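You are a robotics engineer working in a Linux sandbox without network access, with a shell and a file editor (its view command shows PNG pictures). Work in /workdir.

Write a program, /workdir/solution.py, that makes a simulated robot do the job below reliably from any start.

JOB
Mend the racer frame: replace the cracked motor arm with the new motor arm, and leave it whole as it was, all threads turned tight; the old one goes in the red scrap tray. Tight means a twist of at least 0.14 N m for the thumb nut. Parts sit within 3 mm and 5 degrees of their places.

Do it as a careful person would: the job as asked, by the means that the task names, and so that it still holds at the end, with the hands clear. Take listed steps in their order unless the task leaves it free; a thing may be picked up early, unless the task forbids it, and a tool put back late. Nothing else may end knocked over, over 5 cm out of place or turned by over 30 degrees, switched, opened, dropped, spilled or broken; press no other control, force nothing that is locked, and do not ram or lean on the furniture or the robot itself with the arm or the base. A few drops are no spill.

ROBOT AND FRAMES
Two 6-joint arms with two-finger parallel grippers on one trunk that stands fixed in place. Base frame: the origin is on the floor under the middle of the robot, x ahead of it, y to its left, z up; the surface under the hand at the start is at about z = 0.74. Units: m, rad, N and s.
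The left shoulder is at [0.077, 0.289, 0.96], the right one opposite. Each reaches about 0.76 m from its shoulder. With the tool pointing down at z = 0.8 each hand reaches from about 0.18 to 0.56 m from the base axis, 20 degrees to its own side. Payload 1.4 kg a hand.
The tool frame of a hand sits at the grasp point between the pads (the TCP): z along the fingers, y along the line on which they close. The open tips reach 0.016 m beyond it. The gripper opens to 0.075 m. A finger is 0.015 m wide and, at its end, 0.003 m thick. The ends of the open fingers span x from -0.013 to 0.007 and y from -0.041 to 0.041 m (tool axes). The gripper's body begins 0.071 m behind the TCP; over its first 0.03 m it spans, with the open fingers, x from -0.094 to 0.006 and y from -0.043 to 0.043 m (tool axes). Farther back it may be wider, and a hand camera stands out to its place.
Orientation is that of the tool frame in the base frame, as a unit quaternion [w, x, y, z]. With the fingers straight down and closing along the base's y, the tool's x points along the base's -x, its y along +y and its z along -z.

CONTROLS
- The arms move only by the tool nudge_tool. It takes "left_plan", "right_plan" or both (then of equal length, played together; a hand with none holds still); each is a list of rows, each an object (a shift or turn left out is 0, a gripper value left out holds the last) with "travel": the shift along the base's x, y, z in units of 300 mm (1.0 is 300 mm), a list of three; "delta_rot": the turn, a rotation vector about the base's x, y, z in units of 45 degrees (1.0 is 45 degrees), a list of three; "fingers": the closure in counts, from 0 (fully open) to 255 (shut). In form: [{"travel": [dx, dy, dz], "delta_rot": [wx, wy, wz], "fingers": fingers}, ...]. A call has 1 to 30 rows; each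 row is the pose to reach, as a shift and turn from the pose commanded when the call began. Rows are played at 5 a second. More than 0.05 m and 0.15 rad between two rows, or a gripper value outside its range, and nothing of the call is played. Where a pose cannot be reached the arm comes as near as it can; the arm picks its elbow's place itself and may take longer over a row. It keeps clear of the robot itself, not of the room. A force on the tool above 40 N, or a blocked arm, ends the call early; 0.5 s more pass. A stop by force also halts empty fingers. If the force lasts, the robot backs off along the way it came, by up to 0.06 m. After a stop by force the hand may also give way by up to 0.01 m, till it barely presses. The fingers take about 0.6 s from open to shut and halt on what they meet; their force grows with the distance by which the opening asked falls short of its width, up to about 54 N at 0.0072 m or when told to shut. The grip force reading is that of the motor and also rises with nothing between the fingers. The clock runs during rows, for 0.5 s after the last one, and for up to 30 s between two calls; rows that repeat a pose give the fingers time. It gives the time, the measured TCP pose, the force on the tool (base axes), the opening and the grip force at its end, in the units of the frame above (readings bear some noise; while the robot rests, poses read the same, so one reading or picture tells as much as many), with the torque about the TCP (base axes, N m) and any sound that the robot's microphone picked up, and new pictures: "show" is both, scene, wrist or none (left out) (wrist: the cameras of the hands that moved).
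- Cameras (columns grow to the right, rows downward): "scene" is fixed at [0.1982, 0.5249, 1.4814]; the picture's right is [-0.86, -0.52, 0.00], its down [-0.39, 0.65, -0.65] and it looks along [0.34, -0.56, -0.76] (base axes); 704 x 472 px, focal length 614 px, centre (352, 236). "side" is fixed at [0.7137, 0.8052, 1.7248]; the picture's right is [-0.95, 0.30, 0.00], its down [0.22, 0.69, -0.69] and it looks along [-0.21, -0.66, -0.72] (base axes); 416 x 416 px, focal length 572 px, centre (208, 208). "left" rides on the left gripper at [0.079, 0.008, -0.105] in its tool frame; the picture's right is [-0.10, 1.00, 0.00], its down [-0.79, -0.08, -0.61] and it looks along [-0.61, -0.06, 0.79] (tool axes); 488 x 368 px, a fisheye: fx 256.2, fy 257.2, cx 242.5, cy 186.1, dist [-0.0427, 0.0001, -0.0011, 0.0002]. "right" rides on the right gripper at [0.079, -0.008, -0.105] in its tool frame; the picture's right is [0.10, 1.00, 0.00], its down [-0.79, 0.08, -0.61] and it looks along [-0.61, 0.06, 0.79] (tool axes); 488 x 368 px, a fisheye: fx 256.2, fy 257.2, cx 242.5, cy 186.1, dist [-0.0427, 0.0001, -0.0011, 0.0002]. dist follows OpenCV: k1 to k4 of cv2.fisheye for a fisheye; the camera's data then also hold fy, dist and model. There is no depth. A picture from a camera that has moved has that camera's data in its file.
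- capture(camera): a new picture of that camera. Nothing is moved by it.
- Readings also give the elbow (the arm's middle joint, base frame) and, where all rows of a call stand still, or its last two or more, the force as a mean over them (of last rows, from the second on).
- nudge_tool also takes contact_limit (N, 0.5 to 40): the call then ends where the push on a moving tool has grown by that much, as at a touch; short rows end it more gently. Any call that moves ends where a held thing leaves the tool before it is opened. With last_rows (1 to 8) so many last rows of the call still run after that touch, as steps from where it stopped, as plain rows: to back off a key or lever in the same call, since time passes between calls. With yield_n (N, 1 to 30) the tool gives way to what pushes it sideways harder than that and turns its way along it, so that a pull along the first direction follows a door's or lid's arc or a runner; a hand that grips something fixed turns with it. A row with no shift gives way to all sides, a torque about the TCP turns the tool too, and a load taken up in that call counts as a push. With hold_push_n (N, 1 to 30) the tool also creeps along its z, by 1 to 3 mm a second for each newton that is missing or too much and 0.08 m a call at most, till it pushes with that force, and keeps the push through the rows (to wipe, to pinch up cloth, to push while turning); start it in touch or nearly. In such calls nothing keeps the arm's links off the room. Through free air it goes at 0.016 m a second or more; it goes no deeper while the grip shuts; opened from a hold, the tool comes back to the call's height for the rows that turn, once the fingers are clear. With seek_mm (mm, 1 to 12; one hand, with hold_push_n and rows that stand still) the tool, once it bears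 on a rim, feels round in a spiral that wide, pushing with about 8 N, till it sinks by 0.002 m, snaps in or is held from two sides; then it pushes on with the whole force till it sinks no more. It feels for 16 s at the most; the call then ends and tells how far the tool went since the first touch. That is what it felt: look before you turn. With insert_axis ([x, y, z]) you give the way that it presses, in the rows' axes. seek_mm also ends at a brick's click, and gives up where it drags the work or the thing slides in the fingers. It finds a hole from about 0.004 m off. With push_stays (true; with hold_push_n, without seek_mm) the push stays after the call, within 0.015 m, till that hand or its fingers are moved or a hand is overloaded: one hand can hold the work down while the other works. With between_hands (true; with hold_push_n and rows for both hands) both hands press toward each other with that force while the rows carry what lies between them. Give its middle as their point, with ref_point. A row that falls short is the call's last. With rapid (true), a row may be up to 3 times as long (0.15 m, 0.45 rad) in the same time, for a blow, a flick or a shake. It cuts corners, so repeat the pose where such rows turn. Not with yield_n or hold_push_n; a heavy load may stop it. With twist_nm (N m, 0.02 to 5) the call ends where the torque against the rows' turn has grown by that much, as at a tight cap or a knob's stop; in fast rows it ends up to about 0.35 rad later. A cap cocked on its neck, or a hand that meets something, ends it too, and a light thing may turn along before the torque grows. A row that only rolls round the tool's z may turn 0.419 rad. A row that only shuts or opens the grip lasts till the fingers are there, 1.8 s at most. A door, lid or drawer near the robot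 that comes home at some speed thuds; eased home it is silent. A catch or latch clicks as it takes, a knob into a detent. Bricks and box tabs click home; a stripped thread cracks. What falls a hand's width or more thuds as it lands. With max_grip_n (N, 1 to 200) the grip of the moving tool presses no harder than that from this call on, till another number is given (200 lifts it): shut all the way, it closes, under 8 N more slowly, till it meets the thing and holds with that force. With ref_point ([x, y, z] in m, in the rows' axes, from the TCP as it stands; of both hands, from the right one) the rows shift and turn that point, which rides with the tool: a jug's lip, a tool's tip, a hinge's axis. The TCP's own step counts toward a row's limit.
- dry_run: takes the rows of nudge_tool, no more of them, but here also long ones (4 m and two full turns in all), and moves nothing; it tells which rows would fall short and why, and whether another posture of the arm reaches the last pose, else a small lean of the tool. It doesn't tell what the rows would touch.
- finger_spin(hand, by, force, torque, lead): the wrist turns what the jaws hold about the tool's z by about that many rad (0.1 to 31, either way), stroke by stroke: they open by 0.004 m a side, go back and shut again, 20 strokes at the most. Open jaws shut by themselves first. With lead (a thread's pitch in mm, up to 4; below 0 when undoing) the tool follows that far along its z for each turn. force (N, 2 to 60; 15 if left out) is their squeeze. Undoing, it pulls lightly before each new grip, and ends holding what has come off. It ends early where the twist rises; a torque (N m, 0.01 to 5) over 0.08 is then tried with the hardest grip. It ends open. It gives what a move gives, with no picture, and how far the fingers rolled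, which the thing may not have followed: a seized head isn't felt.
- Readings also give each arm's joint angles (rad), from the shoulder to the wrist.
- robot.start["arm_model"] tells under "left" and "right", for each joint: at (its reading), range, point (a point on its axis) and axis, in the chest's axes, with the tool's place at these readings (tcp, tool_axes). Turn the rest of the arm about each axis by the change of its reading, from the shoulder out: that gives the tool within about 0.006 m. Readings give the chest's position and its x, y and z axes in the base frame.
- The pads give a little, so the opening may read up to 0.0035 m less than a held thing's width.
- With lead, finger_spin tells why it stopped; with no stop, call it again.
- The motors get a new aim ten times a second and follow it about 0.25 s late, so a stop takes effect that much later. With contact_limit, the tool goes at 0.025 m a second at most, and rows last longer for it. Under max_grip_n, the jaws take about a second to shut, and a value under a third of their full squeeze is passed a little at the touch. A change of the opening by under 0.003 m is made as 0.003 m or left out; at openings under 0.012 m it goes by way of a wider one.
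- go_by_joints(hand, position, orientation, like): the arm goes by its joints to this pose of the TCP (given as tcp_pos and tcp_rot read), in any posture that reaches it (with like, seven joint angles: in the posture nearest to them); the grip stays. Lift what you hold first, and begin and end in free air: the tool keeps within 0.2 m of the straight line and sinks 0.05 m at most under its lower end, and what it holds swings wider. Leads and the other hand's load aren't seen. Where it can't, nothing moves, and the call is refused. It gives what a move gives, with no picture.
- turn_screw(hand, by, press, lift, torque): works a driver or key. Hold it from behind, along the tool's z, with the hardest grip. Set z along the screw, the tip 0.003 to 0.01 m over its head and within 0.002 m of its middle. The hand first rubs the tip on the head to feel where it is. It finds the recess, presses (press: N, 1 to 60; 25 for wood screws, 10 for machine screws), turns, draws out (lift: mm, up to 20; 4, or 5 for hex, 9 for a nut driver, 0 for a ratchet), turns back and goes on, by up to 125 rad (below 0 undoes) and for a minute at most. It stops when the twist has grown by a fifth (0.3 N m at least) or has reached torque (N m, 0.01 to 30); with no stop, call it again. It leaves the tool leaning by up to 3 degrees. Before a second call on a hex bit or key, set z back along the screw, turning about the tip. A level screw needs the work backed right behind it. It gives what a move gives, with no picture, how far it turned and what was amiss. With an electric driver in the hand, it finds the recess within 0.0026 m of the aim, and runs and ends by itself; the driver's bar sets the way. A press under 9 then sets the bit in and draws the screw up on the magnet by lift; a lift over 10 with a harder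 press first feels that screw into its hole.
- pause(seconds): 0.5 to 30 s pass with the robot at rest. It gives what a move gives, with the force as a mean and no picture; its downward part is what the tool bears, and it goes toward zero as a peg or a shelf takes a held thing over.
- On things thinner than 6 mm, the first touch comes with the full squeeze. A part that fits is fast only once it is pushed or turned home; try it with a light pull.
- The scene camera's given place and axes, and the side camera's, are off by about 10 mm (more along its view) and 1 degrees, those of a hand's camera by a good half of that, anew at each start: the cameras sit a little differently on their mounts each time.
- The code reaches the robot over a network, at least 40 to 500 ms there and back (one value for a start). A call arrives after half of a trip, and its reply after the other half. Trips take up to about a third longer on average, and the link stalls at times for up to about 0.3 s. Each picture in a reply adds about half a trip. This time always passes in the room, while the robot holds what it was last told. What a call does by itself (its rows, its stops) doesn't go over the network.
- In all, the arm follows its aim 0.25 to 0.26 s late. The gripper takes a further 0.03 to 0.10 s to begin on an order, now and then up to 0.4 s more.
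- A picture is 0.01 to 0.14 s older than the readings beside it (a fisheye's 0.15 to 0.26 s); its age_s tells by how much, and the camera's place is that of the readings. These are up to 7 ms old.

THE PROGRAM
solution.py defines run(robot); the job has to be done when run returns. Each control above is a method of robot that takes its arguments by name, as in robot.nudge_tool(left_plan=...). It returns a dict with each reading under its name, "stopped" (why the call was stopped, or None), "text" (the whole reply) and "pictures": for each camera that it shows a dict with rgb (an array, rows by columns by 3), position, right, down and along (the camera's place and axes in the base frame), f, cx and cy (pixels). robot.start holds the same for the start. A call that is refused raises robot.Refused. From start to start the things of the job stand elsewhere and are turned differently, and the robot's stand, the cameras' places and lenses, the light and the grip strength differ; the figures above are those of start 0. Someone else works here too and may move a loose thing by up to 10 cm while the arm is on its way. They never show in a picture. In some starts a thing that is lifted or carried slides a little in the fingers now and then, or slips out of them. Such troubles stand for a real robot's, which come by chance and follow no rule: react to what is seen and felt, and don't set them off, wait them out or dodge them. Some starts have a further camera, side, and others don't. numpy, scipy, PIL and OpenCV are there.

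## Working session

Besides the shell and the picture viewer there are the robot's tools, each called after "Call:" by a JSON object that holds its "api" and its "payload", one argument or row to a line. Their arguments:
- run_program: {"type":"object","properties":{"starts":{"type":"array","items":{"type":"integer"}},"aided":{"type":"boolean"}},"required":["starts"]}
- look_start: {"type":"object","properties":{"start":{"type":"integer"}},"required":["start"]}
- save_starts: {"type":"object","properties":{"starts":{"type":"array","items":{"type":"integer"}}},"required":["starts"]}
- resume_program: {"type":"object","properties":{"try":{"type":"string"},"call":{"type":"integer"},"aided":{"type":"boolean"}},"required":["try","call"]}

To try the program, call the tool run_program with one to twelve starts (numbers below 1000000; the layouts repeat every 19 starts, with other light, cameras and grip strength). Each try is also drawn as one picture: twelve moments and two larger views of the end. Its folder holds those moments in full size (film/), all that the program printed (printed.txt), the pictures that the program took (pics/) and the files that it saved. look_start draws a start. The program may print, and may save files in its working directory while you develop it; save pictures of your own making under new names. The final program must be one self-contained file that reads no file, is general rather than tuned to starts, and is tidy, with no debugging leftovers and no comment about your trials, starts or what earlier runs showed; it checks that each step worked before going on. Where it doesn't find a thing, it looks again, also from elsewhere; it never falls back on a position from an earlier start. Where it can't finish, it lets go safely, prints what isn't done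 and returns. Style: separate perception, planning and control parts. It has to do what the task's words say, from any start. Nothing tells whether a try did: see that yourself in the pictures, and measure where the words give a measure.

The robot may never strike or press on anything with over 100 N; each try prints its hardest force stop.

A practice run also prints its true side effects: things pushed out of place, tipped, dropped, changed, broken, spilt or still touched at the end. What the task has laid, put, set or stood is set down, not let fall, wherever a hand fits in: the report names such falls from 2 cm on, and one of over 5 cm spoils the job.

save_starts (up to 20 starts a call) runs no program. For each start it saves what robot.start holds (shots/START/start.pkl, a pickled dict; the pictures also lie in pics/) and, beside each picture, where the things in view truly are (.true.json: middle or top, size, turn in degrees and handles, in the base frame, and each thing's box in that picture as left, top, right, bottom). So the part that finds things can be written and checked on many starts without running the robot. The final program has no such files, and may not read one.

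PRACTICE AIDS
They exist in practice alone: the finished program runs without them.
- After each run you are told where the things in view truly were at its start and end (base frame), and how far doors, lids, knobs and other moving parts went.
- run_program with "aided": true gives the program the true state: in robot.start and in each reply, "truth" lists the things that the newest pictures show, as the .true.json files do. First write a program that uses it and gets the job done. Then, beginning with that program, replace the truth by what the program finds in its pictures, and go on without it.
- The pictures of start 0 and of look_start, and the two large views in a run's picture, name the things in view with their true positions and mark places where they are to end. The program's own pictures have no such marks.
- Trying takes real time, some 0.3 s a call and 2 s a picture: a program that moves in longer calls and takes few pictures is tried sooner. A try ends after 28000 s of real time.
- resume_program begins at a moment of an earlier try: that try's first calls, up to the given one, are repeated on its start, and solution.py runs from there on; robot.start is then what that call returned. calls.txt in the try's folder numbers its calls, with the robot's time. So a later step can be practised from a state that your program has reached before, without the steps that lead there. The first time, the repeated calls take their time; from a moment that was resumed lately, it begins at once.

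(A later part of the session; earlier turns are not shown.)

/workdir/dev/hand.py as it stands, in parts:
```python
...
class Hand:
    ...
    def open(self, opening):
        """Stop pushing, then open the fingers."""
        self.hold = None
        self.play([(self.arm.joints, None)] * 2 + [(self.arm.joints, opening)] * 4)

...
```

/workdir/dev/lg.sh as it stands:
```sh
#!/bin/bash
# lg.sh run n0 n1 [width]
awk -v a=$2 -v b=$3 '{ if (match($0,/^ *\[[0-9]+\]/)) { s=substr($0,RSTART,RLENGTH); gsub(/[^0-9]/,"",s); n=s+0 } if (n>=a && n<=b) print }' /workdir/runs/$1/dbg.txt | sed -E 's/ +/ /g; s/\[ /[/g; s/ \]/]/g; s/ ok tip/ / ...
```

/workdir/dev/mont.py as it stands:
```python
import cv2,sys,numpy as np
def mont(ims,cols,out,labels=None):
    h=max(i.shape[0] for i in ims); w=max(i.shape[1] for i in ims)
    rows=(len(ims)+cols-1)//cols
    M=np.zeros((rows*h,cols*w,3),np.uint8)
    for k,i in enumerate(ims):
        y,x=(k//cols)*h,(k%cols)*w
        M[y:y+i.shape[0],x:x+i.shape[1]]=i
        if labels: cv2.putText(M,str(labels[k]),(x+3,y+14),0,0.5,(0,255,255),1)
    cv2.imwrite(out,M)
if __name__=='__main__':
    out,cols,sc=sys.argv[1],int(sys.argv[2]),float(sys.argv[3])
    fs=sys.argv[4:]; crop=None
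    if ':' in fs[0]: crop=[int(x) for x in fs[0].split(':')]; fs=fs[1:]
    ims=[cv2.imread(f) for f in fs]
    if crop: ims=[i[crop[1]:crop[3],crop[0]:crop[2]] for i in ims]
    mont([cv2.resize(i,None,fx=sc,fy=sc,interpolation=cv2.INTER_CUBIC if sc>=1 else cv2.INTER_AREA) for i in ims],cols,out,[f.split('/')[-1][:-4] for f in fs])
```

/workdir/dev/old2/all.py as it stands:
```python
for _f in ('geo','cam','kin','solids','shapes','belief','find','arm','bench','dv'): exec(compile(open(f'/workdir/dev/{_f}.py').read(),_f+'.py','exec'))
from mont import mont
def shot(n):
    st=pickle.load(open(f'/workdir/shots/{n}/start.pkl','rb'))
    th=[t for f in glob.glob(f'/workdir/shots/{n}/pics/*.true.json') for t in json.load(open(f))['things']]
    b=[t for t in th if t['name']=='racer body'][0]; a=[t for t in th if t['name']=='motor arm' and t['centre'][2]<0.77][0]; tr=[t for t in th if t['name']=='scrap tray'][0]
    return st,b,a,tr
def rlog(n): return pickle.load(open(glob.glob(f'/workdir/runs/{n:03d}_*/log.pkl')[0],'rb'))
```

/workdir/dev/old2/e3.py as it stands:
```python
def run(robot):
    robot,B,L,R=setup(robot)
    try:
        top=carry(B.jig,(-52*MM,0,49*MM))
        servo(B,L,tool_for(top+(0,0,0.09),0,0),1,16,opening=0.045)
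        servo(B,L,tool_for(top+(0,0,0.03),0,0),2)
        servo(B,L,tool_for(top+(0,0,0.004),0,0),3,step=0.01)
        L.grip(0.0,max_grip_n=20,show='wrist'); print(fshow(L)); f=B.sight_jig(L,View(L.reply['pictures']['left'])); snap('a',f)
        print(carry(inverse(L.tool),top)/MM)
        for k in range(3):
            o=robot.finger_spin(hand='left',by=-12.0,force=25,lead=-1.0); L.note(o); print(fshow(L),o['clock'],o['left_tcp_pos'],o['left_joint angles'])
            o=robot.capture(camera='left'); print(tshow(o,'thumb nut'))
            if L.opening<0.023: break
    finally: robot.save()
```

View /workdir/v/s.png

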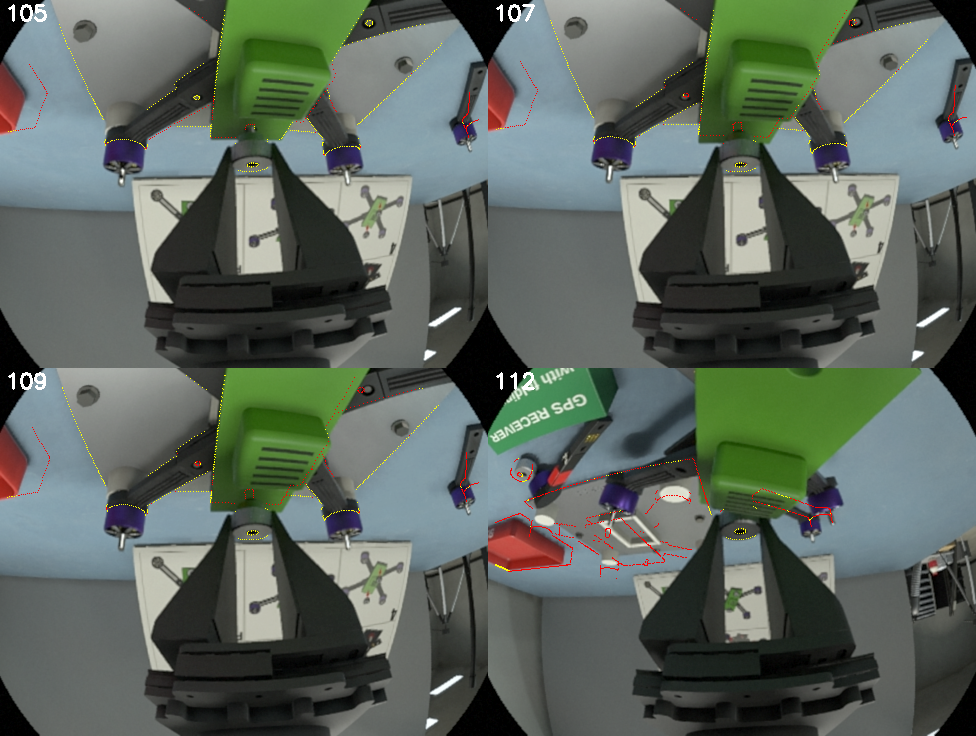

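```bash
cd /workdir/dev; cat all.py; for r in 65 74; do grep -n -A9 -m2 -- "-- draw_out" ../runs/019_start$r/dbg.txt | sed -E 's/ +/ /g' | cut -c1-220 | tail -10; done; grep -h "turns" ../runs/019_start65/dbg.txt | tail -3;  grep -h "turns" ../runs/019_start74/dbg.txt | tail -3
```

```text
for _f in ('geo','cam','kin','solids','shapes','belief','fit','find','arm','bench','plan','hand','skills','job','dv'): exec(compile(open(f'/workdir/dev/{_f}.py').read(),_f+'.py','exec'))
from mont import mont
def shot(n):
    st=pickle.load(open(f'/workdir/shots/{n}/start.pkl','rb'))
    th=[t for f in glob.glob(f'/workdir/shots/{n}/pics/*.true.json') for t in json.load(open(f))['things']]
    b=[t for t in th if t['name']=='racer body'][0]; a=[t for t in th if t['name']=='motor arm' and t['centre'][2]<0.77][0]; tr=[t for t in th if t['name']=='scrap tray'][0]
    return st,b,a,tr
class Fake:
    Refused=Exception
    def __init__(s,start): s.start=start
_reps={}
def state(run,n,after=True):
    d=glob.glob(f'/workdir/runs/{run}*')[0]
    if d not in _reps:
        f=d+'/start.pkl'
        if not os.path.exists(f): f=pickle.load(open(sorted(glob.glob(d+'/step*.pkl'))[0],'rb'))['start']
        _reps[d]=Repair(Fake(pickle.load(open(f,'rb'))))
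    rep=_reps[d]; b,a,name,t,reaches,P,truth=pickle.load(open(d+'/snaps/%04d.pkl'%n,'rb'))
    unsnap(rep,a if after else b); P['rgb']=cv2.imdecode(P['rgb'],1); B=rep.bench; B.views[name]=View(P)
    return rep,B,name,(None if t is None else B.belief.nodes[t]),reaches,truth
167:[108] -- draw_out
168-[109] racer lift 0.1 [([0.53, 0.05, 0.764], 0)]
169-[109] ok tip [596.6 47.9 44.1 20.1] w20.6 F[-1.7 1.4 0.2] n1 42/42 !n1 3/34 racer 537/696 (crk 2/11 plate 21/115) held [51.8 -0.5 39.4 -0.2 0.3] | thumb true [582 51 48] y-144 t0 err [13.2 -3.6 -0.6]
170-[110] racer lift 0.4 [([0.53, 0.05, 0.764], 0)]
171-[110] ok tip [596.4 47.7 44.5 20. ] w20.6 F[0. 0.7 0.6] n1 42/42 !n1 33/59 racer 551/703 (crk 2/11 plate 23/118) held [51.7 -0.6 39.8 -0.2 0.4] | thumb true [581 51 48] y-144 t0 err [14. -3.9 -0.2]
172-[111] racer lift 0.6 [([0.53, 0.05, 0.764], 1)]
173-[111] ok tip [596.1 47.7 45. 20. ] w20.6 F[-0.7 0.7 0.5] n1 44/44 !n1 35/60 racer 546/702 (crk 10/11 plate 19/115) held [51.6 -0.7 40.4 -0.2 0.5] | thumb true [581 50 49] y-144 t1 err [13.7 -2.9 -0.6]
174-[112] racer lift 0.5 [([0.53, 0.05, 0.764], 1)]
175-[112] ok tip [596. 47.8 45.1 20. ] w20.6 F[ 1.4 -1. 0.6] n1 44/44 !n1 39/58 racer 571/704 (crk 10/10 plate 50/117) held [51.5 -0.9 40.5 -0.2 0.5] | thumb true [581 50 49] y-144 t1 err [13.6 -2.8 -0.5]
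176-[113] racer lift 0.5 [([0.53, 0.05, 0.764], 1)]
150:[93] -- draw_out
151-[94] racer lift 0.6 [([0.53, 0.1, 0.765], 0)]
152-[94] ok tip [596.6 93.9 47.8 30. ] w20.8 F[-0.9 0.7 -1.1] n1 42/48 !n1 0/40 racer 530/731 (crk 3/3 plate 56/128) held [51.4 -0.6 40.1 -0.3 0.3] | thumb true [582 101 48] y-125 t0 err [11.9 -8.5 0.1]
153-[95] racer lift 0.4 [([0.53, 0.1, 0.765], 0)]
154-[95] ok tip [596.6 93.8 47.8 30. ] w20.8 F[-0.4 0.2 -1.8] n1 46/49 !n1 0/44 racer 537/730 (crk 3/3 plate 53/128) held [51.4 -0.7 40.1 -0.4 0.3] | thumb true [582 101 48] y-125 t0 err [11.8 -8.5 0.1]
155-[96] racer lift 0.3 [([0.53, 0.1, 0.764], 0)]
156-[96] ok tip [596.5 93.9 47.8 29.9] w20.8 F[ 1.5 -0.3 -2.3] n1 46/47 !n1 46/48 racer 552/733 (crk 3/3 plate 58/129) held [51.5 -0.8 40. -0.4 0.3] | thumb true [582 101 48] y-125 t0 err [11.7 -8.5 0. ]
157-[97] racer lift 0.3 [([0.53, 0.1, 0.764], 0)]
158-[97] ok tip [596.4 93.9 47.8 29.9] w20.8 F[ 2.3 -1.1 -2.7] n1 46/47 !n1 14/23 racer 552/731 (crk 3/3 plate 57/127) held [51.5 -0.8 40. -0.5 0.3] | thumb true [582 101 48] y-125 t0 err [11.6 -8.4 0. ]
159-[98] racer lift 0.3 [([0.53, 0.1, 0.764], 0)]
      turns 5.40
      turns 5.65
      turns 5.90
      turns 5.37
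      turns 5.65
      turns 5.94
```

```bash
cd /workdir/dev; ./lg.sh 019_start67 135 185 200
```

```text
[135]  [439.6 2.1 33.1 46.6] w33.8 F[1.7 0.1 0.1] racer 618/653 (crk 86/91) | crack true [431 -1 40] y-133 t0 err [7.2 2.6 0.5]
[136]  [440.4 5.2 36.8 46.9] w33.8 F[0.7 2.1 -1.2] racer 685/716 (crk 85/90) | crack true [431 -1 40] y-133 t0 err [7.3 2.6 0.5]
[137]  [441.9 6. 25.5 46.9] w33.8 F[0.1 0. -0.6] racer 610/640 (crk 88/95) | crack true [431 -1 40] y-133 t0 err [7.3 2.6 0.5]
[138]  [441.7 5.8 24.6 46.9] w33.8 F[-1.2 -1.9 0.6] racer 599/630 (crk 88/96) | crack true [431 -1 40] y-133 t0 err [7.3 2.5 0.5]
[139] -- take_hold
[139]  [442. 6.1 24.2 46.7] w15.2 F[1.1 1.2 1.8] crk 99/109 !crk 96/107 racer 556/586 () held [-1.3 0.1 22.2 -133.9 0.8] | crack true [431 0 40] y-134 t0 err [6.8 2. 0.7]
[139] -- draw_out
[140] racer lift 0.6 [([0.48, 0.05, 0.763], 0)]
[140]  [441.8 6.1 25.6 46.7] w15.2 F[-0.9 -0.3 -1.1] crk 97/107 crk 105/113 racer 570/602 () held [-1.3 -0. 23.4 -133.6 1.] | crack true [431 0 42] y-133 t0 err [6.7 1.9 0.1]
[141] racer lift 1.2 [([0.48, 0.05, 0.763], 0)]
[141]  [441.9 6.4 26.6 46.5] w15.2 F[1.7 0.7 -0.5] crk 98/105 !crk 96/104 racer 540/582 () held [-1.1 0.1 24.5 -133.8 1.] | crack true [431 0 43] y-134 t0 err [6.8 2.2 0.2]
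[142] racer lift 0.2 [([0.48, 0.05, 0.763], 0)]
[142]  [441.9 6.3 26.8 46.5] w15.2 F[1.3 0.7 -0.9] crk 99/106 !crk 99/107 racer 543/582 () held [-1.1 0. 24.6 -133.6 1.1] | crack true [431 0 43] y-134 t0 err [6.8 2.2 0.4]
[143] racer lift 0.6 [([0.48, 0.05, 0.763], 0)]
[143]  [441.7 6.1 27.1 46.5] w15.2 F[1.5 1. -1.7] crk 100/106 !crk 97/105 racer 537/577 () held [-1.3 -0.2 24.9 -133.5 1.1] | crack true [431 0 43] y-134 t0 err [6.6 2. 0.8]
[144] racer lift 0.4 [([0.48, 0.05, 0.763], 0)]
[144]  [441.5 6. 33.9 46.4] w15.2 F[1.8 1.5 -0.8] crk 98/105 !crk 96/103 racer 600/627 () held [-1.5 -0.5 32.1 -133.5 0.7] | crack true [431 0 50] y-134 t0 err [6.3 1.8 0.5]
[145]  [440.4 5.2 44.5 46.4] w15.2 F[-0.6 0.4 -0.1] crk 100/107 !crk 98/106 racer 666/749 () held [-2.8 -1.1 42.2 -133.3 1.3] | crack true [429 -1 60] y-134 t0 err [7.3 2.1 1.3]
[145] -- set_down
[146]  [478.6 -183.8 75.8 -89.] w15.2 F[1.1 0.2 -0.2] crk 108/116 !crk 115/119 !racer 0/0 () tray 243/299 held [-6.2 -300.9 76.2 91.1 1.4] | crack true [472 -178 93] y90 t1 err [6.9 0.6 -0.6]
[147]  [475.1 -209.1 16.9 -89.5] w15.2 F[0.2 0.8 -0.6] !crk 60/124 !crk 53/121 !racer 0/0 () tray 139/144 held [-10. -326. 16.2 90.6 0.3] | crack true [468 -204 34] y90 t0 err [7.2 1. -0.3]
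[148]  [473.3 -208.9 6.9 -89.4] w15.2 F[-3.8 -1.1 5.4] crk 67/120 !crk 60/98 !racer 0/0 () tray 121/123 held [-11.8 -325.8 6.3 90.7 0.6] | crack true [466 -204 24] y90 t1 err [7.4 1.1 -0.2]
[148] -- let_go
[150]  [466.9 -209.8 21.9 -89.3] w34.0 F[-0.8 -0.7 -0.2] !racer 0/0 () crk 118/155 | crack true [472 -204 21] y91 t0 err [3.2 0.4 0.5]
[150] ==== STEP 5 fitting the new arm
 hold ('left', 180, 0)
[152] -- rest
[153] -- close_in
[154]  [251. 289. 78.1 -114.4] w34.3 F[1.7 -0.9 -0.1] racer 502/588 () new 106/133 | motor true [246 276 17] y63 t0 err [4.7 7. 0.5]
[155]  [246.3 281.5 21.9 -116.2] w34.3 F[-0.3 -0.1 0.8] racer 338/378 () new 138/155 | motor true [246 276 17] y63 t0 err [4.8 7.1 0.5]
[156]  [245.8 282.2 22. -116.2] w34.3 F[0.6 0.2 -0.4] racer 343/377 () new 129/154 | motor true [246 276 17] y63 t0 err [4.7 7.6 0.5]
[157]  [245.6 282.4 22. -116.2] w34.3 F[0.6 -0.3 1.2] racer 340/378 () new 127/154 | motor true [246 276 17] y63 t0 err [4.5 7.7 0.5]
[158]  [245.3 282.7 22. -116.2] w34.3 F[0.1 0. 1.] racer 347/381 () new 132/153 | motor true [246 276 17] y63 t0 err [4.4 8. 0.5]
[159]  [245.2 282.8 21.9 -116.2] w34.3 F[0.3 1.2 -0.1] racer 342/382 () new 129/153 | motor true [246 276 17] y63 t0 err [4.4 8. 0.5]
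[160]  [245.1 282.9 21.9 -116.2] w34.3 F[-0.7 0.7 0.5] racer 344/383 () new 132/153 | motor true [246 276 17] y63 t0 err [4.5 8.1 0.5]
[161]  [245.1 282.8 21.5 -116.2] w34.3 F[0.8 -0.3 0.7] racer 341/384 () new 132/154 | motor true [246 276 17] y63 t0 err [4.6 8. 0.5]
[162]  [245.1 282.8 21.5 -116.3] w34.3 F[0.6 0.7 1.] racer 340/380 () new 136/153 | motor true [246 276 17] y63 t0 err [4.6 8.1 0.5]
[163]  [244.9 282.9 21.4 -116.3] w34.3 F[-0.4 0.4 0.2] racer 343/381 () new 132/153 | motor true [246 276 17] y63 t0 err [4.5 8.2 0.5]
[164]  [244.8 283.2 20.9 -116.3] w34.3 F[0.5 -0.3 -0.3] racer 340/378 () new 129/151 | motor true [246 276 17] y63 t0 err [4.6 8.4 0.5]
[165]  [244.7 283.3 20.7 -116.4] w34.3 F[0.4 0.1 0.8] racer 344/379 () new 125/150 | motor true [246 276 17] y63 t0 err [4.7 8.4 0.5]
[166]  [244.4 283.4 20.5 -116.5] w34.3 F[0.7 -0.5 -0.3] racer 342/382 () new 132/150 | motor true [246 276 17] y63 t0 err [4.8 8.5 0.5]
[167]  [244.6 283.1 20.6 -116.4] w34.3 F[0.3 0. 0.2] racer 340/379 () new 129/152 | motor true [246 276 17] y63 t0 err [4.6 8.3 0.5]
[168]  [253.5 283.2 11.3 -114.8] w34.3 F[0.3 0.2 -0.6] racer 326/352 () new 131/165 | motor true [246 276 17] y63 t0 err [4.6 8.3 0.5]
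[169]  [254.9 282.2 8.6 -115.1] w34.3 F[-1.8 0.9 1.6] racer 319/353 () new 133/156 | motor true [246 276 17] y63 t0 err [5. 8.1 0.5]
[170]  [245.6 284.5 5. -115.6] w34.3 F[0.6 0.9 0.3] racer 310/339 () new 128/152 | motor true [246 276 17] y63 t0 err [4.2 8.2 0.5]
[171]  [245.3 283.9 4.9 -115.7] w34.3 F[-0.3 0.9 0.7] racer 308/339 () new 125/154 | motor true [246 276 17] y63 t0 err [4.1 8.2 0.5]
[172]  [246.2 283.3 5.1 -115.7] w34.3 F[-0.4 -0.5 0.5] racer 307/339 () new 127/154 | motor true [246 276 17] y63 t0 err [3.9 8.5 0.5]
[173]  [246.2 283.4 5.2 -115.8] w34.3 F[0.6 -0.1 -1.2] racer 308/340 () new 130/154 | motor true [246 276 17] y63 t0 err [3.9 8.6 0.5]
[174]  [246.2 283.5 5.2 -115.8] w34.3 F[0.3 0.5 1.2] racer 314/342 () new 126/155 | motor true [246 276 17] y63 t0 err [3.8 8.7 0.5]
[175]  [246.2 283.2 5.3 -115.9] w34.3 F[-1.1 0.1 -0.2] racer 311/341 () new 125/155 | motor true [246 276 17] y63 t0 err [4. 8.9 0.5]
[176]  [246.3 283.3 5.2 -115.9] w34.3 F[-0.1 0. 0.6] racer 318/345 () new 131/156 | motor true [246 276 17] y63 t0 err [4. 9. 0.5]
[177]  [246.3 283.5 5.3 -115.9] w34.3 F[-0.2 -1.3 0.2] racer 311/343 () new 127/155 | motor true [246 276 17] y63 t0 err [4. 9.2 0.5]
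[178]  [245.6 283.7 5.1 -116.] w34.3 F[-0.3 0.5 0.5] racer 314/342 () new 120/155 | motor true [246 276 17] y63 t0 err [4.1 9.1 0.5]
[179]  [245.5 283.7 5.1 -115.9] w34.3 F[0.1 0.2 -0.2] racer 313/342 () new 118/155 | motor true [246 276 17] y63 t0 err [4. 9. 0.5]
[180]  [247.4 283.1 5.7 -116.] w34.3 F[-1.5 0.4 -0.1] racer 307/337 () new 125/158 | motor true [246 276 17] y63 t0 err [4. 9.2 0.5]
[180] SETBACK the fingers did not get around the motor arm
[180] ==== STEP 5 fitting the new arm
 hold ('left', 180, 10)
[182] -- rest
[182] -- close_in
[183]  [260.4 281.9 95.6 -113.7] w34.3 F[-0.3 -0.7 0.] racer 807/911 () new 167/184 | motor true [246 276 17] y63 t0 err [3.6 8.6 0.5]
[184]  [254.4 282.4 28.7 -114.1] w34.3 F[0.2 0.8 0.5] racer 357/381 () new 160/179 | motor true [246 276 17] y63 t0 err [3.9 7.9 0.5]
[185]  [245.8 284.2 23.5 -114.3] w34.3 F[0.2 1.1 1.3] racer 336/378 () new 163/171 | motor true [246 276 17] y63 t0 err [3.5 8.1 0.5]
```

```bash
cd /workdir/dev; cat t35.py; python3 t35.py 019_start67 154 182 | cut -c1-200; cat plan.py; cat kin.py | sed -n 1,74p
```

```text
exec(open('/workdir/dev/all.py').read())
def raw(run):
    f=open(glob.glob(f'/workdir/runs/{run}*')[0]+'/raw.pkl','rb'); out=[]
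    while True:
        try: out.append(pickle.load(f))
        except EOFError: return out
if __name__=='__main__':
  prev={}
  for n,side,a,q,r in raw(sys.argv[1]):
    if int(sys.argv[2])<=n<=int(sys.argv[3]):
        I=lambda v:' '.join('%4d'%x for x in (v*1000).round())
        s='%3d %s q %s |lead %s'%(n,side[0],I(q),I(a-q))
        if side in prev: s+=' |da %s |dq %s'%(I(a-prev[side][0]),I(q-prev[side][1]))
        print(s,np.array(r[side+'_force']))
    prev[side]=a,q
154 l q  287 -143 2594  728 1513 -1663 |lead    2   -1    1   -1    8  -13 |da  619   58  346 -241   63 -1401 |dq  611   41  359 -229   40 -1399 [ 1.7 -0.9 -0.1]
155 l q  337   87 2702  400 1515 -1642 |lead   11   39   21  -65    3    0 |da   59  271  128 -392   -3   34 |dq   50  230  108 -328    2   21 [-0.3 -0.1  0.8]
156 l q  337   87 2702  400 1515 -1642 |lead   14   62   31  -81   -3   -8 |da    4   23   10  -16   -6   -8 |dq    0    0    0    0    0    0 [ 0.6  0.2 -0.4]
157 l q  337   87 2702  400 1515 -1642 |lead   16   69   39  -81   -6  -15 |da    2    7    9    0   -3   -7 |dq    0    0    0    0    0    0 [ 0.6 -0.3  1.2]
158 l q  337   87 2703  400 1515 -1642 |lead   17   70   40  -81   -9  -22 |da    1    0    2    0   -3   -7 |dq    0   -1    1    0    0    0 [0.1 0.  1. ]
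159 l q  337   87 2704  400 1515 -1642 |lead   16   69   41  -81  -12  -31 |da   -1    0    1    0   -3   -9 |dq    0    0    0    0    0    0 [ 0.3  1.2 -0.1]
160 l q  337   87 2704  400 1515 -1642 |lead   16   70   40  -80  -16  -30 |da    0    1   -1    1   -4    1 |dq    0    0    0    0    0    0 [-0.7  0.7  0.5]
161 l q  335   89 2704  398 1514 -1642 |lead   15   69   39  -78  -18  -29 |da   -3    0    0    0   -4    1 |dq   -2    1    0   -2   -2    0 [ 0.8 -0.3  0.7]
162 l q  337   89 2704  398 1514 -1642 |lead   14   68   39  -78  -21  -31 |da    1    0    0    0   -3   -2 |dq    2    0    0    0    0    0 [0.6 0.7 1. ]
163 l q  337   89 2705  398 1514 -1642 |lead   12   68   39  -78  -25  -31 |da   -3    0    0    0   -4   -1 |dq    0    0    1    0    0    0 [-0.4  0.4  0.2]
164 l q  335   89 2709  391 1513 -1644 |lead   12   69   34  -71  -27  -28 |da   -2    0    0    0   -3    1 |dq   -2    0    4   -7   -1   -2 [ 0.5 -0.3 -0.3]
165 l q  335   89 2709  389 1513 -1644 |lead   10   68   34  -71  -28  -31 |da   -2    0    1   -1   -1   -3 |dq    0    0    1   -1    0    0 [0.4 0.1 0.8]
166 l q  329   89 2710  391 1509 -1648 |lead   14   68   34  -72  -24  -28 |da   -2    0    0    0    0   -1 |dq   -6    0    1    1   -4   -4 [ 0.7 -0.5 -0.3]
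167 l q  334   89 2710  389 1509 -1646 |lead   12   69   28  -70  -25  -27 |da    3    0   -6    0   -1    3 |dq    5    0    0   -1    0    2 [0.3 0.  0.2]
168 l q  328  150 2705  302 1522 -1627 |lead    8   70   23  -70  -14  -26 |da   -9   62   -9  -87   23   20 |dq   -5   61   -4  -87   12   19 [ 0.3  0.2 -0.6]
169 l q  328  170 2711  285 1519 -1632 |lead   15   71   32  -69  -22  -34 |da    7   21   15  -17  -10  -14 |dq    0   19    5  -17   -3   -5 [-1.8  0.9  1.6]
170 l q  334  176 2726  283 1518 -1635 |lead   18   73   30  -67  -28  -34 |da    8    8   13    1   -8   -4 |dq    5    6   15   -2   -2   -3 [0.6 0.9 0.3]
171 l q  336  176 2725  283 1515 -1636 |lead   18   70   25  -68  -29  -32 |da    2   -3   -6   -2   -4    2 |dq    2    0    0    0   -3    0 [-0.3  0.9  0.7]
172 l q  336  176 2724  281 1513 -1635 |lead   18   70   21  -66  -28  -31 |da    1    1   -5    0   -1    2 |dq    0    0   -1   -2   -2    1 [-0.4 -0.5  0.5]
173 l q  336  176 2724  281 1513 -1635 |lead   17   70   22  -67  -29  -32 |da   -1    0    1   -1   -1   -2 |dq    0    0    0    0    0    0 [ 0.6 -0.1 -1.2]
174 l q  336  176 2724  281 1513 -1635 |lead   17   70   24  -67  -29  -34 |da    0    0    2   -1    0   -1 |dq    0    0    0    0    0    0 [0.3 0.5 1.2]
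175 l q  332  176 2723  283 1511 -1637 |lead   20   70   26  -70  -27  -30 |da    0    0    1    0    0    2 |dq   -3    0   -1    2   -2   -2 [-1.1  0.1 -0.2]
176 l q  332  176 2724  281 1510 -1638 |lead   18   71   28  -67  -27  -28 |da   -3    1    2    1    0    0 |dq   -1    0    0   -2    0   -1 [-0.1  0.   0.6]
177 l q  332  176 2724  281 1510 -1638 |lead   17   72   29  -68  -26  -28 |da   -1    0    1   -1    0    0 |dq    0    0    0    0   -1    0 [-0.2 -1.3  0.2]
178 l q  332  176 2725  281 1510 -1639 |lead   16   71   30  -68  -28  -31 |da    0    0    2   -1   -1   -3 |dq    0    0    1    0    0    0 [-0.3  0.5  0.5]
179 l q  332  176 2725  281 1510 -1637 |lead   16   71   24  -68  -28  -33 |da    0    0   -6    0    0    0 |dq    0    0    0    0    0    2 [ 0.1  0.2 -0.2]
180 l q  332  176 2721  283 1510 -1639 |lead   17   72   23  -70  -28  -29 |da    0    0   -5    0    0    3 |dq   -1    0   -4    2    0   -2 [-1.5  0.4 -0.1]
TOOL_DOWN = np.diag([-1.0, 1.0, -1.0])
LEANS = np.array([10, 0, 20, -10, 30]) * DEG
FINGER_GAP = 9 * MM
JOINT_MARGIN = 0.08
LOW_OBSTACLES = 0.045
# The robot keeps its hands in front of its trunk, and in front of or above its plinth.
TRUNK_FRONT, PLINTH_FRONT, PLINTH_TOP = 0.125, 0.172, TABLE_HEIGHT + 0.1
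# The hand's camera, and the corners of that and of the gripper's body, in the tool's frame.
HAND_EYE = np.array([79, 0, -105]) * MM
HAND_CORNERS = np.vstack([np.array([(x, side * y, -71) for x, y in ((-94, 43), (-44, 43), (6, 62)) for side in (-1, 0, 1)]) * MM,
                          HAND_EYE + np.array([(x, y, z) for x in (-20, 20) for y in (-28, 0, 28) for z in (-20, 20)]) * MM])


def grip_pose(lean):
    """The tool's pose in a level frame at its fingertips; it leans so that the tips point away from the camera."""
    axes = turn((0, -lean, 0)) @ TOOL_DOWN
    position = -axes @ (-0.5 * MM, 0, 10 * MM)
    position[2] = (16 * math.cos(lean) + 5.5 * abs(math.sin(lean))) * MM
    return pose(position, axes)


def opening_for(part):
    return part.kind.width * MM + 2 * FINGER_GAP


@dataclass
class Hold:
    """How an arm takes a part: the fingers' heading in the part's frame, and their lean."""

    arm: Arm
    part: Part
    heading: float
    lean: float

    @property
    def frame(self):
        return flat_pose(*np.array(self.part.kind.spot) * MM, self.heading)

    @property
    def tool(self):
        return self.frame @ grip_pose(self.lean)

    def low_points(self, height=0.0):
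        """Points of the hand and of its camera's line of sight that come close to the table, in the part's frame."""
        sight = np.linspace(self.frame[:3, 3], carry(self.tool, HAND_EYE), 8)[3:]
        points = np.vstack([carry(self.tool, HAND_CORNERS), sight])
        return points[points[:, 2] + height < LOW_OBSTACLES]


@dataclass
class Sweep:
    """The headings between which a leaning hand can turn about a stud."""

    lean: float
    low: float
    high: float


class Planner:
    """Chooses holds, strokes and parking places that the arms reach without touching anything else."""

    def __init__(self, bench):
        self.bench, self.room, self.used_places = bench, None, []

    @staticmethod
    def ease(arm, tool, rise=0.015):
        """How far the joints stay from their limits at a tool pose and a little above it; negative if out of reach."""
        joints, reached = arm.joints_for(tool)
        xs, _, zs = carry(arm.chain.tool_at(joints), HAND_CORNERS).T
        if not reached or (xs < np.where(zs < PLINTH_TOP, PLINTH_FRONT, TRUNK_FRONT)).any():
            return -1.0
        above, reached = arm.joints_for(raised(tool, rise), joints)
        return min(map(arm.chain.margin, (joints, above))) - JOINT_MARGIN if reached else -1.0

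    def clearance(self, points):
        """How far points lie from what isn't bare table, seen from above."""
        cells = np.round((points[..., :2] - WORK_AREA[0]) / CELL).astype(int)
        return self.room[tuple(np.moveaxis(np.clip(cells, 0, np.array(self.room.shape) - 1), -1, 0))]

    def fits(self, tool, part):
        """Whether the open hand stays clear of all things but the part."""
        rings = np.array([finger_rings(opening_for(part), side, 0) for side in (-1, 1)])
        fingers = np.vstack([(rings[:, :-1] + share * np.diff(rings, axis=1)).reshape(-1, 3) for share in (0, 0.25, 0.5, 0.75)])
        points = carry(tool, np.vstack([fingers, HAND_CORNERS]))
        for thing in self.bench.things:
            if thing is not part and thing is not self.bench.table:
                local = carry(inverse(thing.world), points)
                if any((local @ solid.planes[:, :3].T + solid.planes[:, 3]).max(1).min() < -1 * MM for solid in thing.shape):
                    return False
        return points[len(fingers):, 2].min() > TABLE_HEIGHT + 10 * MM

    def rate(self, hold, frames):
        """How well a hold serves with its part at the best of some poses; negative if it doesn't."""
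        rated = sorted(((self.ease(hold.arm, frame @ hold.tool), k) for k, frame in enumerate(frames)), reverse=True)
        return next((ease for ease, k in rated if ease > 0 and self.fits(frames[k] @ hold.tool, hold.part)), -1.0)

    def hold(self, part, arms, frame, goals=(), leans=LEANS):
        """The best hold for a part at a pose that also serves at one of the goals, or None."""
        headings = (0, math.pi) if part.kind.symmetry else np.arange(-180, 180, 20) * DEG
        if part.kind is ARM and len(goals):
            headings = [math.pi]  # its holes then lie ahead of the fingers, where the camera shows them well
        for arm in arms:
            best, best_worth = None, -math.inf
            for hold in (Hold(arm, part, heading, lean) for lean in leans for heading in headings):
                ease = self.rate(hold, [frame])
                if ease > 0 and len(goals):
                    ease = min(ease, self.rate(hold, goals))
                crowded = self.clearance(carry(frame, hold.low_points(frame[2, 3] - TABLE_HEIGHT))) < 0.012
                worth = (min(ease, 0.25) - 0.1 * crowded.sum() - 0.2 * abs(hold.lean - LEANS[0])
                         - 0.02 * abs(wrap(yaw_of(frame) + hold.heading)))
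                if ease > 0 and worth > best_worth:
                    best, best_worth = hold, worth
            if best:
                return best
        return None

    def viewpoint(self, arm, spot, height):
        """A tool pose from which the hand's camera looks at a spot of the table."""
        x, y = spot[:2] - arm.chain.points[0, :2]
        tools = [flat_pose(spot[0], spot[1], height, math.atan2(y, x)) @ grip_pose(lean * DEG) for lean in (20, 10, 0, -10)]
        return next((tool for tool in tools if self.ease(arm, tool, 0) > 0), tools[0 if math.hypot(x, y) > 0.35 else -1])

    def sweep(self, arm, seat):
        """The longest stroke about a stud, with no more lean than it takes."""
        headings = np.arange(-90, 91, 5) * DEG
        best = Sweep(0.0, 0.0, 0.0)
        for lean in np.arange(10, 36, 5) * DEG:
            tools = [flat_pose(*carry(seat, (0, 0, 7 * MM)), heading) @ grip_pose(lean) for heading in headings]
            steps = np.diff(np.r_[0, [self.ease(arm, tool, 0.006) > 0 for tool in tools], 0])
            for first, end in zip(np.flatnonzero(steps > 0), np.flatnonzero(steps < 0)):
                if headings[end - 1] - headings[first] > best.high - best.low + 12 * DEG:
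                    best = Sweep(lean, headings[first], headings[end - 1])
        return best

    def parking(self, hold, acceptable):
        """A pose on bare table, near the racer and not used before, at which a held part can be set down; or None."""
        spots = np.stack(np.meshgrid(*(np.arange(low, high, 4 * CELL) for low, high in WORK_AREA.T)), -1).reshape(-1, 2)
        spots = spots[np.linalg.norm(spots - hold.arm.chain.points[0, :2], axis=1) < 0.48]
        for used in self.used_places:
            spots = spots[np.linalg.norm(spots - used, axis=1) > 0.02]
        options = []
        for heading in np.arange(-90, 91, 30) * DEG:
            spine, low = (spots[:, None] + carry(flat_pose(0, 0, 0, heading - hold.heading), points)[:, :2]
                          for points in (hold.part.along(hold.part.kind.spine), hold.low_points()))
            free = self.clearance(spine).min(1) * (self.clearance(low) > 0.012).all(1)
            away = np.linalg.norm(spine.mean(1) - self.bench.jig.world[:2, 3], axis=1)
            costs = away - 4 * np.minimum(free, 0.055) + 0.03 * abs(heading)
            options += [(cost, *spot, heading) for cost, spot in zip(costs[free > 0.036], spots[free > 0.036])]
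        for _, x, y, heading in sorted(options):
            frame = flat_pose(x, y, TABLE_HEIGHT, heading - hold.heading)
            if self.rate(hold, [frame]) > 0.12 and acceptable(frame):
                self.used_places.append((x, y))
                return frame
        return None


MOVING_JOINTS = [0, 1, 3, 4, 5, 6]
ELBOW, LEAST_ELBOW_BEND = 2, 0.66


class Chain:
    """Forward and inverse kinematics of one arm, as its motors read it."""

    def __init__(self, model, chest):
        self.zero = np.array(model["at"])[MOVING_JOINTS]
        self.limits = np.array(model["range"])[MOVING_JOINTS]
        self.limits[ELBOW, 0] = LEAST_ELBOW_BEND
        self.points = carry(chest, np.array(model["point"])[MOVING_JOINTS])
        self.axes = unit(np.array(model["axis"])[MOVING_JOINTS] @ chest[:3, :3].T)
        tool_axes = Rotation.from_matrix(np.array(model["tool_axes"]).T).as_matrix()
        self.tool = chest @ pose(model["tcp"], tool_axes)

    def shifted(self, errors):
        """The same arm with its joints lying off their readings by these errors."""
        other = copy.copy(self)
        other.zero = self.zero - errors
        return other

    def forward(self, joints):
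        """The tool's pose, and its twist about the TCP for a unit turn of each joint."""
        rotations = map(turn, self.axes * (joints - self.zero)[:, None])
        frame, axes, points = np.eye(4), np.empty((6, 3)), np.empty((6, 3))
        for i, rotation in enumerate(rotations):
            axes[i], points[i] = frame[:3, :3] @ self.axes[i], carry(frame, self.points[i])
            frame = frame @ pose(self.points[i] - rotation @ self.points[i], rotation)
        tool = frame @ self.tool
        return tool, np.hstack([np.cross(axes, tool[:3, 3] - points), axes]).T

    def tool_at(self, joints):
        return self.forward(joints)[0]

    def reconcile(self, joints, tool):
        """The joint angles that agree best with the joints' readings and the tool's, both of which are rounded."""
        modelled, jacobian = self.forward(joints)
        gain = jacobian.T @ np.linalg.inv(jacobian @ jacobian.T + spread(0.25, 0.08) / 0.001 ** 2)
        return joints + gain @ twist_between(modelled, tool, modelled[:3, 3])

    def margin(self, joints):
        return min((joints - self.limits[:, 0]).min(), (self.limits[:, 1] - joints).min())

    def within(self, joints):
        return np.clip(joints, self.limits[:, 0] + 0.01, self.limits[:, 1] - 0.01)

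    def guess(self, goal):
        """Rough joint angles for a pose: the first and the last joint turned as its bearing and heading ask."""
        bearings = [math.atan2(*(frame[:2, 3] - self.points[0, :2])[::-1]) for frame in (self.tool, goal)]
        swing = wrap(bearings[1] - bearings[0])
        joints = self.zero.copy()
        joints[0] += swing * np.sign(self.axes[0, 2])
        joints[5] = wrap(joints[5] + (yaw_of(goal) - yaw_of(self.tool) - swing) * np.sign(self.axes[5, 2]))
        return self.within(joints)

    def solve(self, goal, seed):
        """Joint angles for a tool pose, near a seed, and whether they reach it; if not, the position comes first."""
        joints = np.array(seed, float)
        weights = np.array([1, 1, 1, 0.05, 0.05, 0.05])
        low, high = self.limits.T + [[0.02], [-0.02]]
        for _ in range(40):
            tool, jacobian = self.forward(joints)
            error = twist_between(tool, goal, tool[:3, 3]) * weights
            jacobian = jacobian * weights[:, None]
            for _ in range(2):
                step = np.linalg.solve(jacobian.T @ jacobian + 1e-6 * np.eye(6), jacobian.T @ error)
                jacobian = jacobian * ~(((joints <= low) & (step < 0)) | ((joints >= high) & (step > 0)))
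            joints = np.clip(joints + step / max(1.0, np.abs(step).max() / 0.3), low, high)
            if np.abs(step).max() < 1e-4:
                break
        return joints, bool(np.linalg.norm(error) < 1e-4)
```

```bash
cd /workdir/dev; grep -l dry_run *.py old*/*.py ../runs/*/printed.txt ../runs/*/calls.txt 2>/dev/null | head; ls ../runs/019_start67/step*; cat mk.sh; cat arm.py; ls ../runs | head -40 | tr '\n' ' '
```

```text
e3.py
../runs/017_start48/calls.txt
../runs/018_start46/calls.txt
../runs/019_start67/step0049.pkl
../runs/019_start67/step0107.pkl
../runs/019_start67/step0129.pkl
../runs/019_start67/step0150.pkl
../runs/019_start67/step0180.pkl
../runs/019_start67/step0203.pkl
../runs/019_start67/step0232.pkl
../runs/019_start67/step0261.pkl
#!/bin/bash
cd /workdir/dev; cat geo.py cam.py kin.py solids.py shapes.py belief.py fit.py find.py arm.py bench.py plan.py hand.py skills.py job.py "$@" > ../solution.py; python3 -m py_compile ../solution.py
STEADY_ERRORS = np.array([40, 40, 55, 55, 40, 40]) * 1e-3
PASSING_ERRORS = np.array([5, 5, 7, 7, 5, 5]) * 1e-3
BASE_ERRORS, FINGERTIP_ERRORS = np.full(3, 2 * MM), np.full(3, 4 * MM)
MOUNT_ERRORS = (4, 4, 9)


class Arm:
    """Where a hand truly is: its readings corrected by steady joint offsets, a shifted base and passing errors."""

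    def __init__(self, belief, start, side):
        chest = pose(start["chest position"], Rotation.from_matrix(np.array(start["chest axes"]).T).as_matrix())
        self.belief, self.side, self.chain = belief, side, Chain(start["arm_model"][side], chest)
        self.state, self.joints, self.pictured_joints = np.zeros(15), self.chain.zero, self.chain.zero
        belief.enrol(self, np.diag(np.r_[STEADY_ERRORS, BASE_ERRORS, PASSING_ERRORS] ** 2))
        working = pose((0.45, self.chain.tool[1, 3], TABLE_HEIGHT + 0.04), self.chain.tool[:3, :3])
        jacobian = self.chain.forward(self.chain.solve(working, self.joints)[0])[1]
        belief.impose(belief.rows(self, np.pad(jacobian[:3], ((0, 0), (0, 9)))), np.zeros(3), FINGERTIP_ERRORS)
        self.fingers = Body(belief, frame=np.eye(4), parent=self)
        self.note(start)
        mount = inverse(self.read) @ View(start["pictures"][side]).reported
        self.camera = Body(belief, frame=mount, parent=self, covariance=spread(MOUNT_ERRORS, 0.5))

    def note(self, reply):
        """Take in the readings of a reply; the passing errors change as the arm moves."""
        w, x, y, z = reply[self.side + "_tcp_rot"]
        self.read = pose(reply[self.side + "_tcp_pos"], Rotation.from_quat([x, y, z, w]).as_matrix())
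        self.opening = reply[self.side + "_grip_width"]
        joints = self.chain.reconcile(np.array(reply[self.side + "_joint angles"])[MOVING_JOINTS], self.read)
        travel = np.abs(joints - self.joints)
        play, kept = 0.0004 + np.minimum(0.002, travel / 2 + travel.max() / 20), 1.0
        if self.side in reply.get("pictures", {}):
            kept, self.pictured_joints = math.exp(-np.abs(joints - self.pictured_joints).max() / 0.5), joints
        fade = np.r_[np.ones(9), np.full(6, kept)]
        self.joints, self.state = joints, self.state * fade
        self.belief.restate(self, self.belief.rows(self, np.diag(fade)))
        self.belief.loosen(self, np.diag(np.r_[np.zeros(9), PASSING_ERRORS ** 2 * (1 - kept ** 2) + play ** 2]))

    @staticmethod
    def shifted(state, change):
        return state + change

    @property
    def joint_errors(self):
        return self.state[:6] + self.state[9:]

    def world_at(self, joints):
        return pose(self.state[6:9]) @ self.chain.tool_at(joints + self.joint_errors)

    @property
    def world(self):
        return self.world_at(self.joints)

    def slope(self):
        tool, jacobian = self.chain.forward(self.joints + self.joint_errors)
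        about = adjoint(pose(tool[:3, 3] + self.state[6:9]))
        return self.belief.rows(self, about @ np.hstack([jacobian, np.eye(6)[:, :3], jacobian]))

    def joints_for(self, goal, seed=None):
        """The joint readings that put the tool truly at a pose, and whether they do."""
        chain = self.chain.shifted(self.joint_errors)
        return chain.solve(pose(-self.state[6:9]) @ goal, chain.guess(goal) if seed is None else seed)


002_start1 003_start3 004_start3 005_start3 006_start3 007_start1 007_start2 007_start3 008_start3 009_start3 010_start3 011_start0 011_start4 012_start3 012_start4 012_start7 013_start3 013_start4 013_start7 014_start3 014_start4 014_start7 015_start20 015_start23 015_start3 015_start7 016_start38 016_start39 016_start40 016_start43 016_start45 016_start46 016_start47 016_start48 016_start50 016_start51 016_start54 016_start56 017_start48 018_start46 
```

```bash
cd /workdir/dev; cat e3.py; head -c 2500 ../runs/018_start46/printed.txt; ls ../runs/018_start46 ../runs/017_start48
```

```text
def run(robot):
    H=Handler(robot); out=[]
    for side,ys in (('left',(0.05,0.27)),('right',(-0.07,-0.25))):
      H.engage(side); hand=H.hands[side]
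      def row(goal):
        aim=hand.arm.chain.tool_at(hand.aim_joints); t=twist_between(aim,goal,aim[:3,3])
        return {"travel":(t[:3]/0.3).tolist(),"delta_rot":(t[3:]/(45*DEG)).tolist()}
      for lean in (-10,0,5,10,20,30):
        for heading in (0,-30,30):
            for y in ys:
              for x in (0.22,0.25,0.27):
                zs=0.80-0.003*np.arange(30)
                rows=[row(flat_pose(x,y,z,heading*DEG)@grip_pose(lean*DEG)) for z in zs]
                try: r=robot.dry_run(**{side+'_plan':rows})['text']
                except robot.Refused as e: r='REF '+str(e)
                out.append((side,lean,heading,y,x,r))
    pickle.dump(out,open('dry.pkl','wb'))
../runs/017_start48:
calls.txt
dry.pkl
film
film.png
pics
printed.txt
solution.py

../runs/018_start46:
calls.txt
dry.pkl
film
film.png
pics
printed.txt
solution.py
```

```bash
cd /workdir/dev; python3 - <<'E'
import pickle,collections,re
for r in ('017_start48','018_start46'):
    d=pickle.load(open(f'../runs/{r}/dry.pkl','rb'))
    print(len(d))
    seen=set()
    for e in d:
        k=re.sub(r'[-\d.]+','#',e[-1])[:200]
        k=re.sub(r'(#, )+','#, ',k)
        if k not in seen and len(seen)<6:
            seen.add(k); print(e[:-1],repr(e[-1][:600]))
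E
```

```text
196Traceback (most recent call last):
  File "<stdin>", line 7, in <module>
    return _compile(pattern, flags).sub(repl, string, count)
           ~~~~~~~~~~~~~~~~~~~~~~~~~~~~^^^^^^^^^^^^^^^^^^^^^
TypeError: expected string or bytes-like object, got 'dict'
```

```bash
cd /workdir/dev; python3 - <<'E'
import pickle,collections,re
for r in ('017_start48','018_start46'):
    d=pickle.load(open(f'../runs/{r}/dry.pkl','rb'))
    print(len(d))
    seen=set()
    for e in d:
        t=e[-1] if isinstance(e[-1],str) else str(e[-1])
        k=re.sub(r'[-\d.]+','#',t)[:200]
        k=re.sub(r'(#, )+','#, ',k)
        if k not in seen and len(seen)<5:
            seen.add(k); print(e[:-1],repr(t[:700]))
E
```

```text
196
(0, -90, -0.05) '{\'stopped\': None, \'text\': "left hand would fall short: row 21, 22, 23, 24, 25, 26, 27, 28, 29 (row 21: the arm would meet the robot\'s body; short by 0.008 m and 0.0 rad; no clear posture reaches the last pose from here)", \'left hand would fall short\': "row 21, 22, 23, 24, 25, 26, 27, 28, 29 (row 21: the arm would meet the robot\'s body; short by 0.008 m and 0.0 rad; no clear posture reaches the last pose from here)", \'truth\': [{\'name\': \'motor arm\', \'centre\': [0.529, 0.001, 0.78], \'size\': [0.115, 0.03, 0.035], \'yaw\': -45.0, \'tilt\': 0, \'foot_top_z\': [0.763, 0.798]}, {\'name\': \'motor arm\', \'centre\': [0.529, 0.099, 0.78], \'size\': [0.115, 0.03, 0.035], \'yaw\': 45.0, \'tilt\': 0, \'foot_top_z\': [0.763, '
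(0, -60, -0.05) '{\'stopped\': None, \'text\': "left hand would fall short: row 1, 22, 23, 24, 25, 26, 27, 28, 29 (row 1: the arm can\'t take that pose from this posture; short by 0.011 m and 0.017 rad; no clear posture reaches the last pose from here)", \'left hand would fall short\': "row 1, 22, 23, 24, 25, 26, 27, 28, 29 (row 1: the arm can\'t take that pose from this posture; short by 0.011 m and 0.017 rad; no clear posture reaches the last pose from here)", \'truth\': [{\'name\': \'motor arm\', \'centre\': [0.529, 0.001, 0.78], \'size\': [0.115, 0.03, 0.035], \'yaw\': -45.0, \'tilt\': 0, \'foot_top_z\': [0.763, 0.798]}, {\'name\': \'motor arm\', \'centre\': [0.529, 0.099, 0.78], \'size\': [0.115, 0.03, 0.035], \'yaw\': 45.0, \'tilt\': 0, '
(0, -60, 0.05) '{\'stopped\': None, \'text\': "left hand would fall short: row 22, 23, 24, 25, 26, 27, 28, 29 (row 22: the arm would meet the robot\'s body; short by 0.011 m and 0.0 rad; no clear posture reaches the last pose from here)", \'left hand would fall short\': "row 22, 23, 24, 25, 26, 27, 28, 29 (row 22: the arm would meet the robot\'s body; short by 0.011 m and 0.0 rad; no clear posture reaches the last pose from here)", \'truth\': [{\'name\': \'motor arm\', \'centre\': [0.529, 0.001, 0.78], \'size\': [0.115, 0.03, 0.035], \'yaw\': -45.0, \'tilt\': 0, \'foot_top_z\': [0.763, 0.798]}, {\'name\': \'motor arm\', \'centre\': [0.529, 0.099, 0.78], \'size\': [0.115, 0.03, 0.035], \'yaw\': 45.0, \'tilt\': 0, \'foot_top_z\': [0.763, 0.798]},'
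(0, -30, -0.05) '{\'stopped\': None, \'text\': "left hand would fall short: row 1, 24, 25, 26, 27, 28, 29 (row 1: the arm can\'t take that pose from this posture; short by 0.012 m and 0.017 rad; no clear posture reaches the last pose from here)", \'left hand would fall short\': "row 1, 24, 25, 26, 27, 28, 29 (row 1: the arm can\'t take that pose from this posture; short by 0.012 m and 0.017 rad; no clear posture reaches the last pose from here)", \'truth\': [{\'name\': \'motor arm\', \'centre\': [0.529, 0.001, 0.78], \'size\': [0.115, 0.03, 0.035], \'yaw\': -45.0, \'tilt\': 0, \'foot_top_z\': [0.763, 0.798]}, {\'name\': \'motor arm\', \'centre\': [0.529, 0.099, 0.78], \'size\': [0.115, 0.03, 0.035], \'yaw\': 45.0, \'tilt\': 0, \'foot_top_z\': [0'
(0, -30, 0.05) '{\'stopped\': None, \'text\': "left hand would fall short: row 24, 25, 26, 27, 28, 29 (row 24: the arm would meet the robot\'s body; short by 0.011 m and 0.0 rad; no clear posture reaches the last pose from here)", \'left hand would fall short\': "row 24, 25, 26, 27, 28, 29 (row 24: the arm would meet the robot\'s body; short by 0.011 m and 0.0 rad; no clear posture reaches the last pose from here)", \'truth\': [{\'name\': \'motor arm\', \'centre\': [0.529, 0.001, 0.78], \'size\': [0.115, 0.03, 0.035], \'yaw\': -45.0, \'tilt\': 0, \'foot_top_z\': [0.763, 0.798]}, {\'name\': \'motor arm\', \'centre\': [0.529, 0.099, 0.78], \'size\': [0.115, 0.03, 0.035], \'yaw\': 45.0, \'tilt\': 0, \'foot_top_z\': [0.763, 0.798]}, {\'name\': \'motor'
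216
('left', -10, 0, 0.05, 0.22) "left hand would fall short: row 28, 29, 30 (row 28: the arm would meet the robot's body; short by 0.004 m and 0.0 rad; no clear posture reaches the last pose from here; it does with the tool turned by [-0.175, 0.192, 0.035] rad about the base axes)"
('left', -10, 0, 0.05, 0.25) 'every row is in reach'
('left', 0, 0, 0.05, 0.22) "left hand would fall short: row 23, 24, 25, 26, 27, 28, 29, 30 (row 23: the arm would meet the robot's body; short by 0.004 m and 0.0 rad; no clear posture reaches the last pose from here; it does with the tool turned by [-0.367, 0.367, 0.0] rad about the base axes)"
('left', 0, 0, 0.27, 0.22) "left hand would fall short: row 1, 2, 3, 4, 5, 6, 23, 24, 25, 26, 27, 28, 29, 30 (row 1: the arm would meet the robot's body; short by 0.014 m and 0.0 rad; no clear posture reaches the last pose from here; it does with the tool turned by [-0.367, 0.367, 0.0] rad about the base axes)"
('left', 0, 30, 0.05, 0.25) "left hand would fall short: row 25, 26, 27, 28, 29, 30 (row 25: the arm would meet the robot's body; short by 0.004 m and 0.0 rad; no clear posture reaches the last pose from here; it does with the tool turned by [-0.244, 0.07, 0.0] rad about the base axes)"
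```

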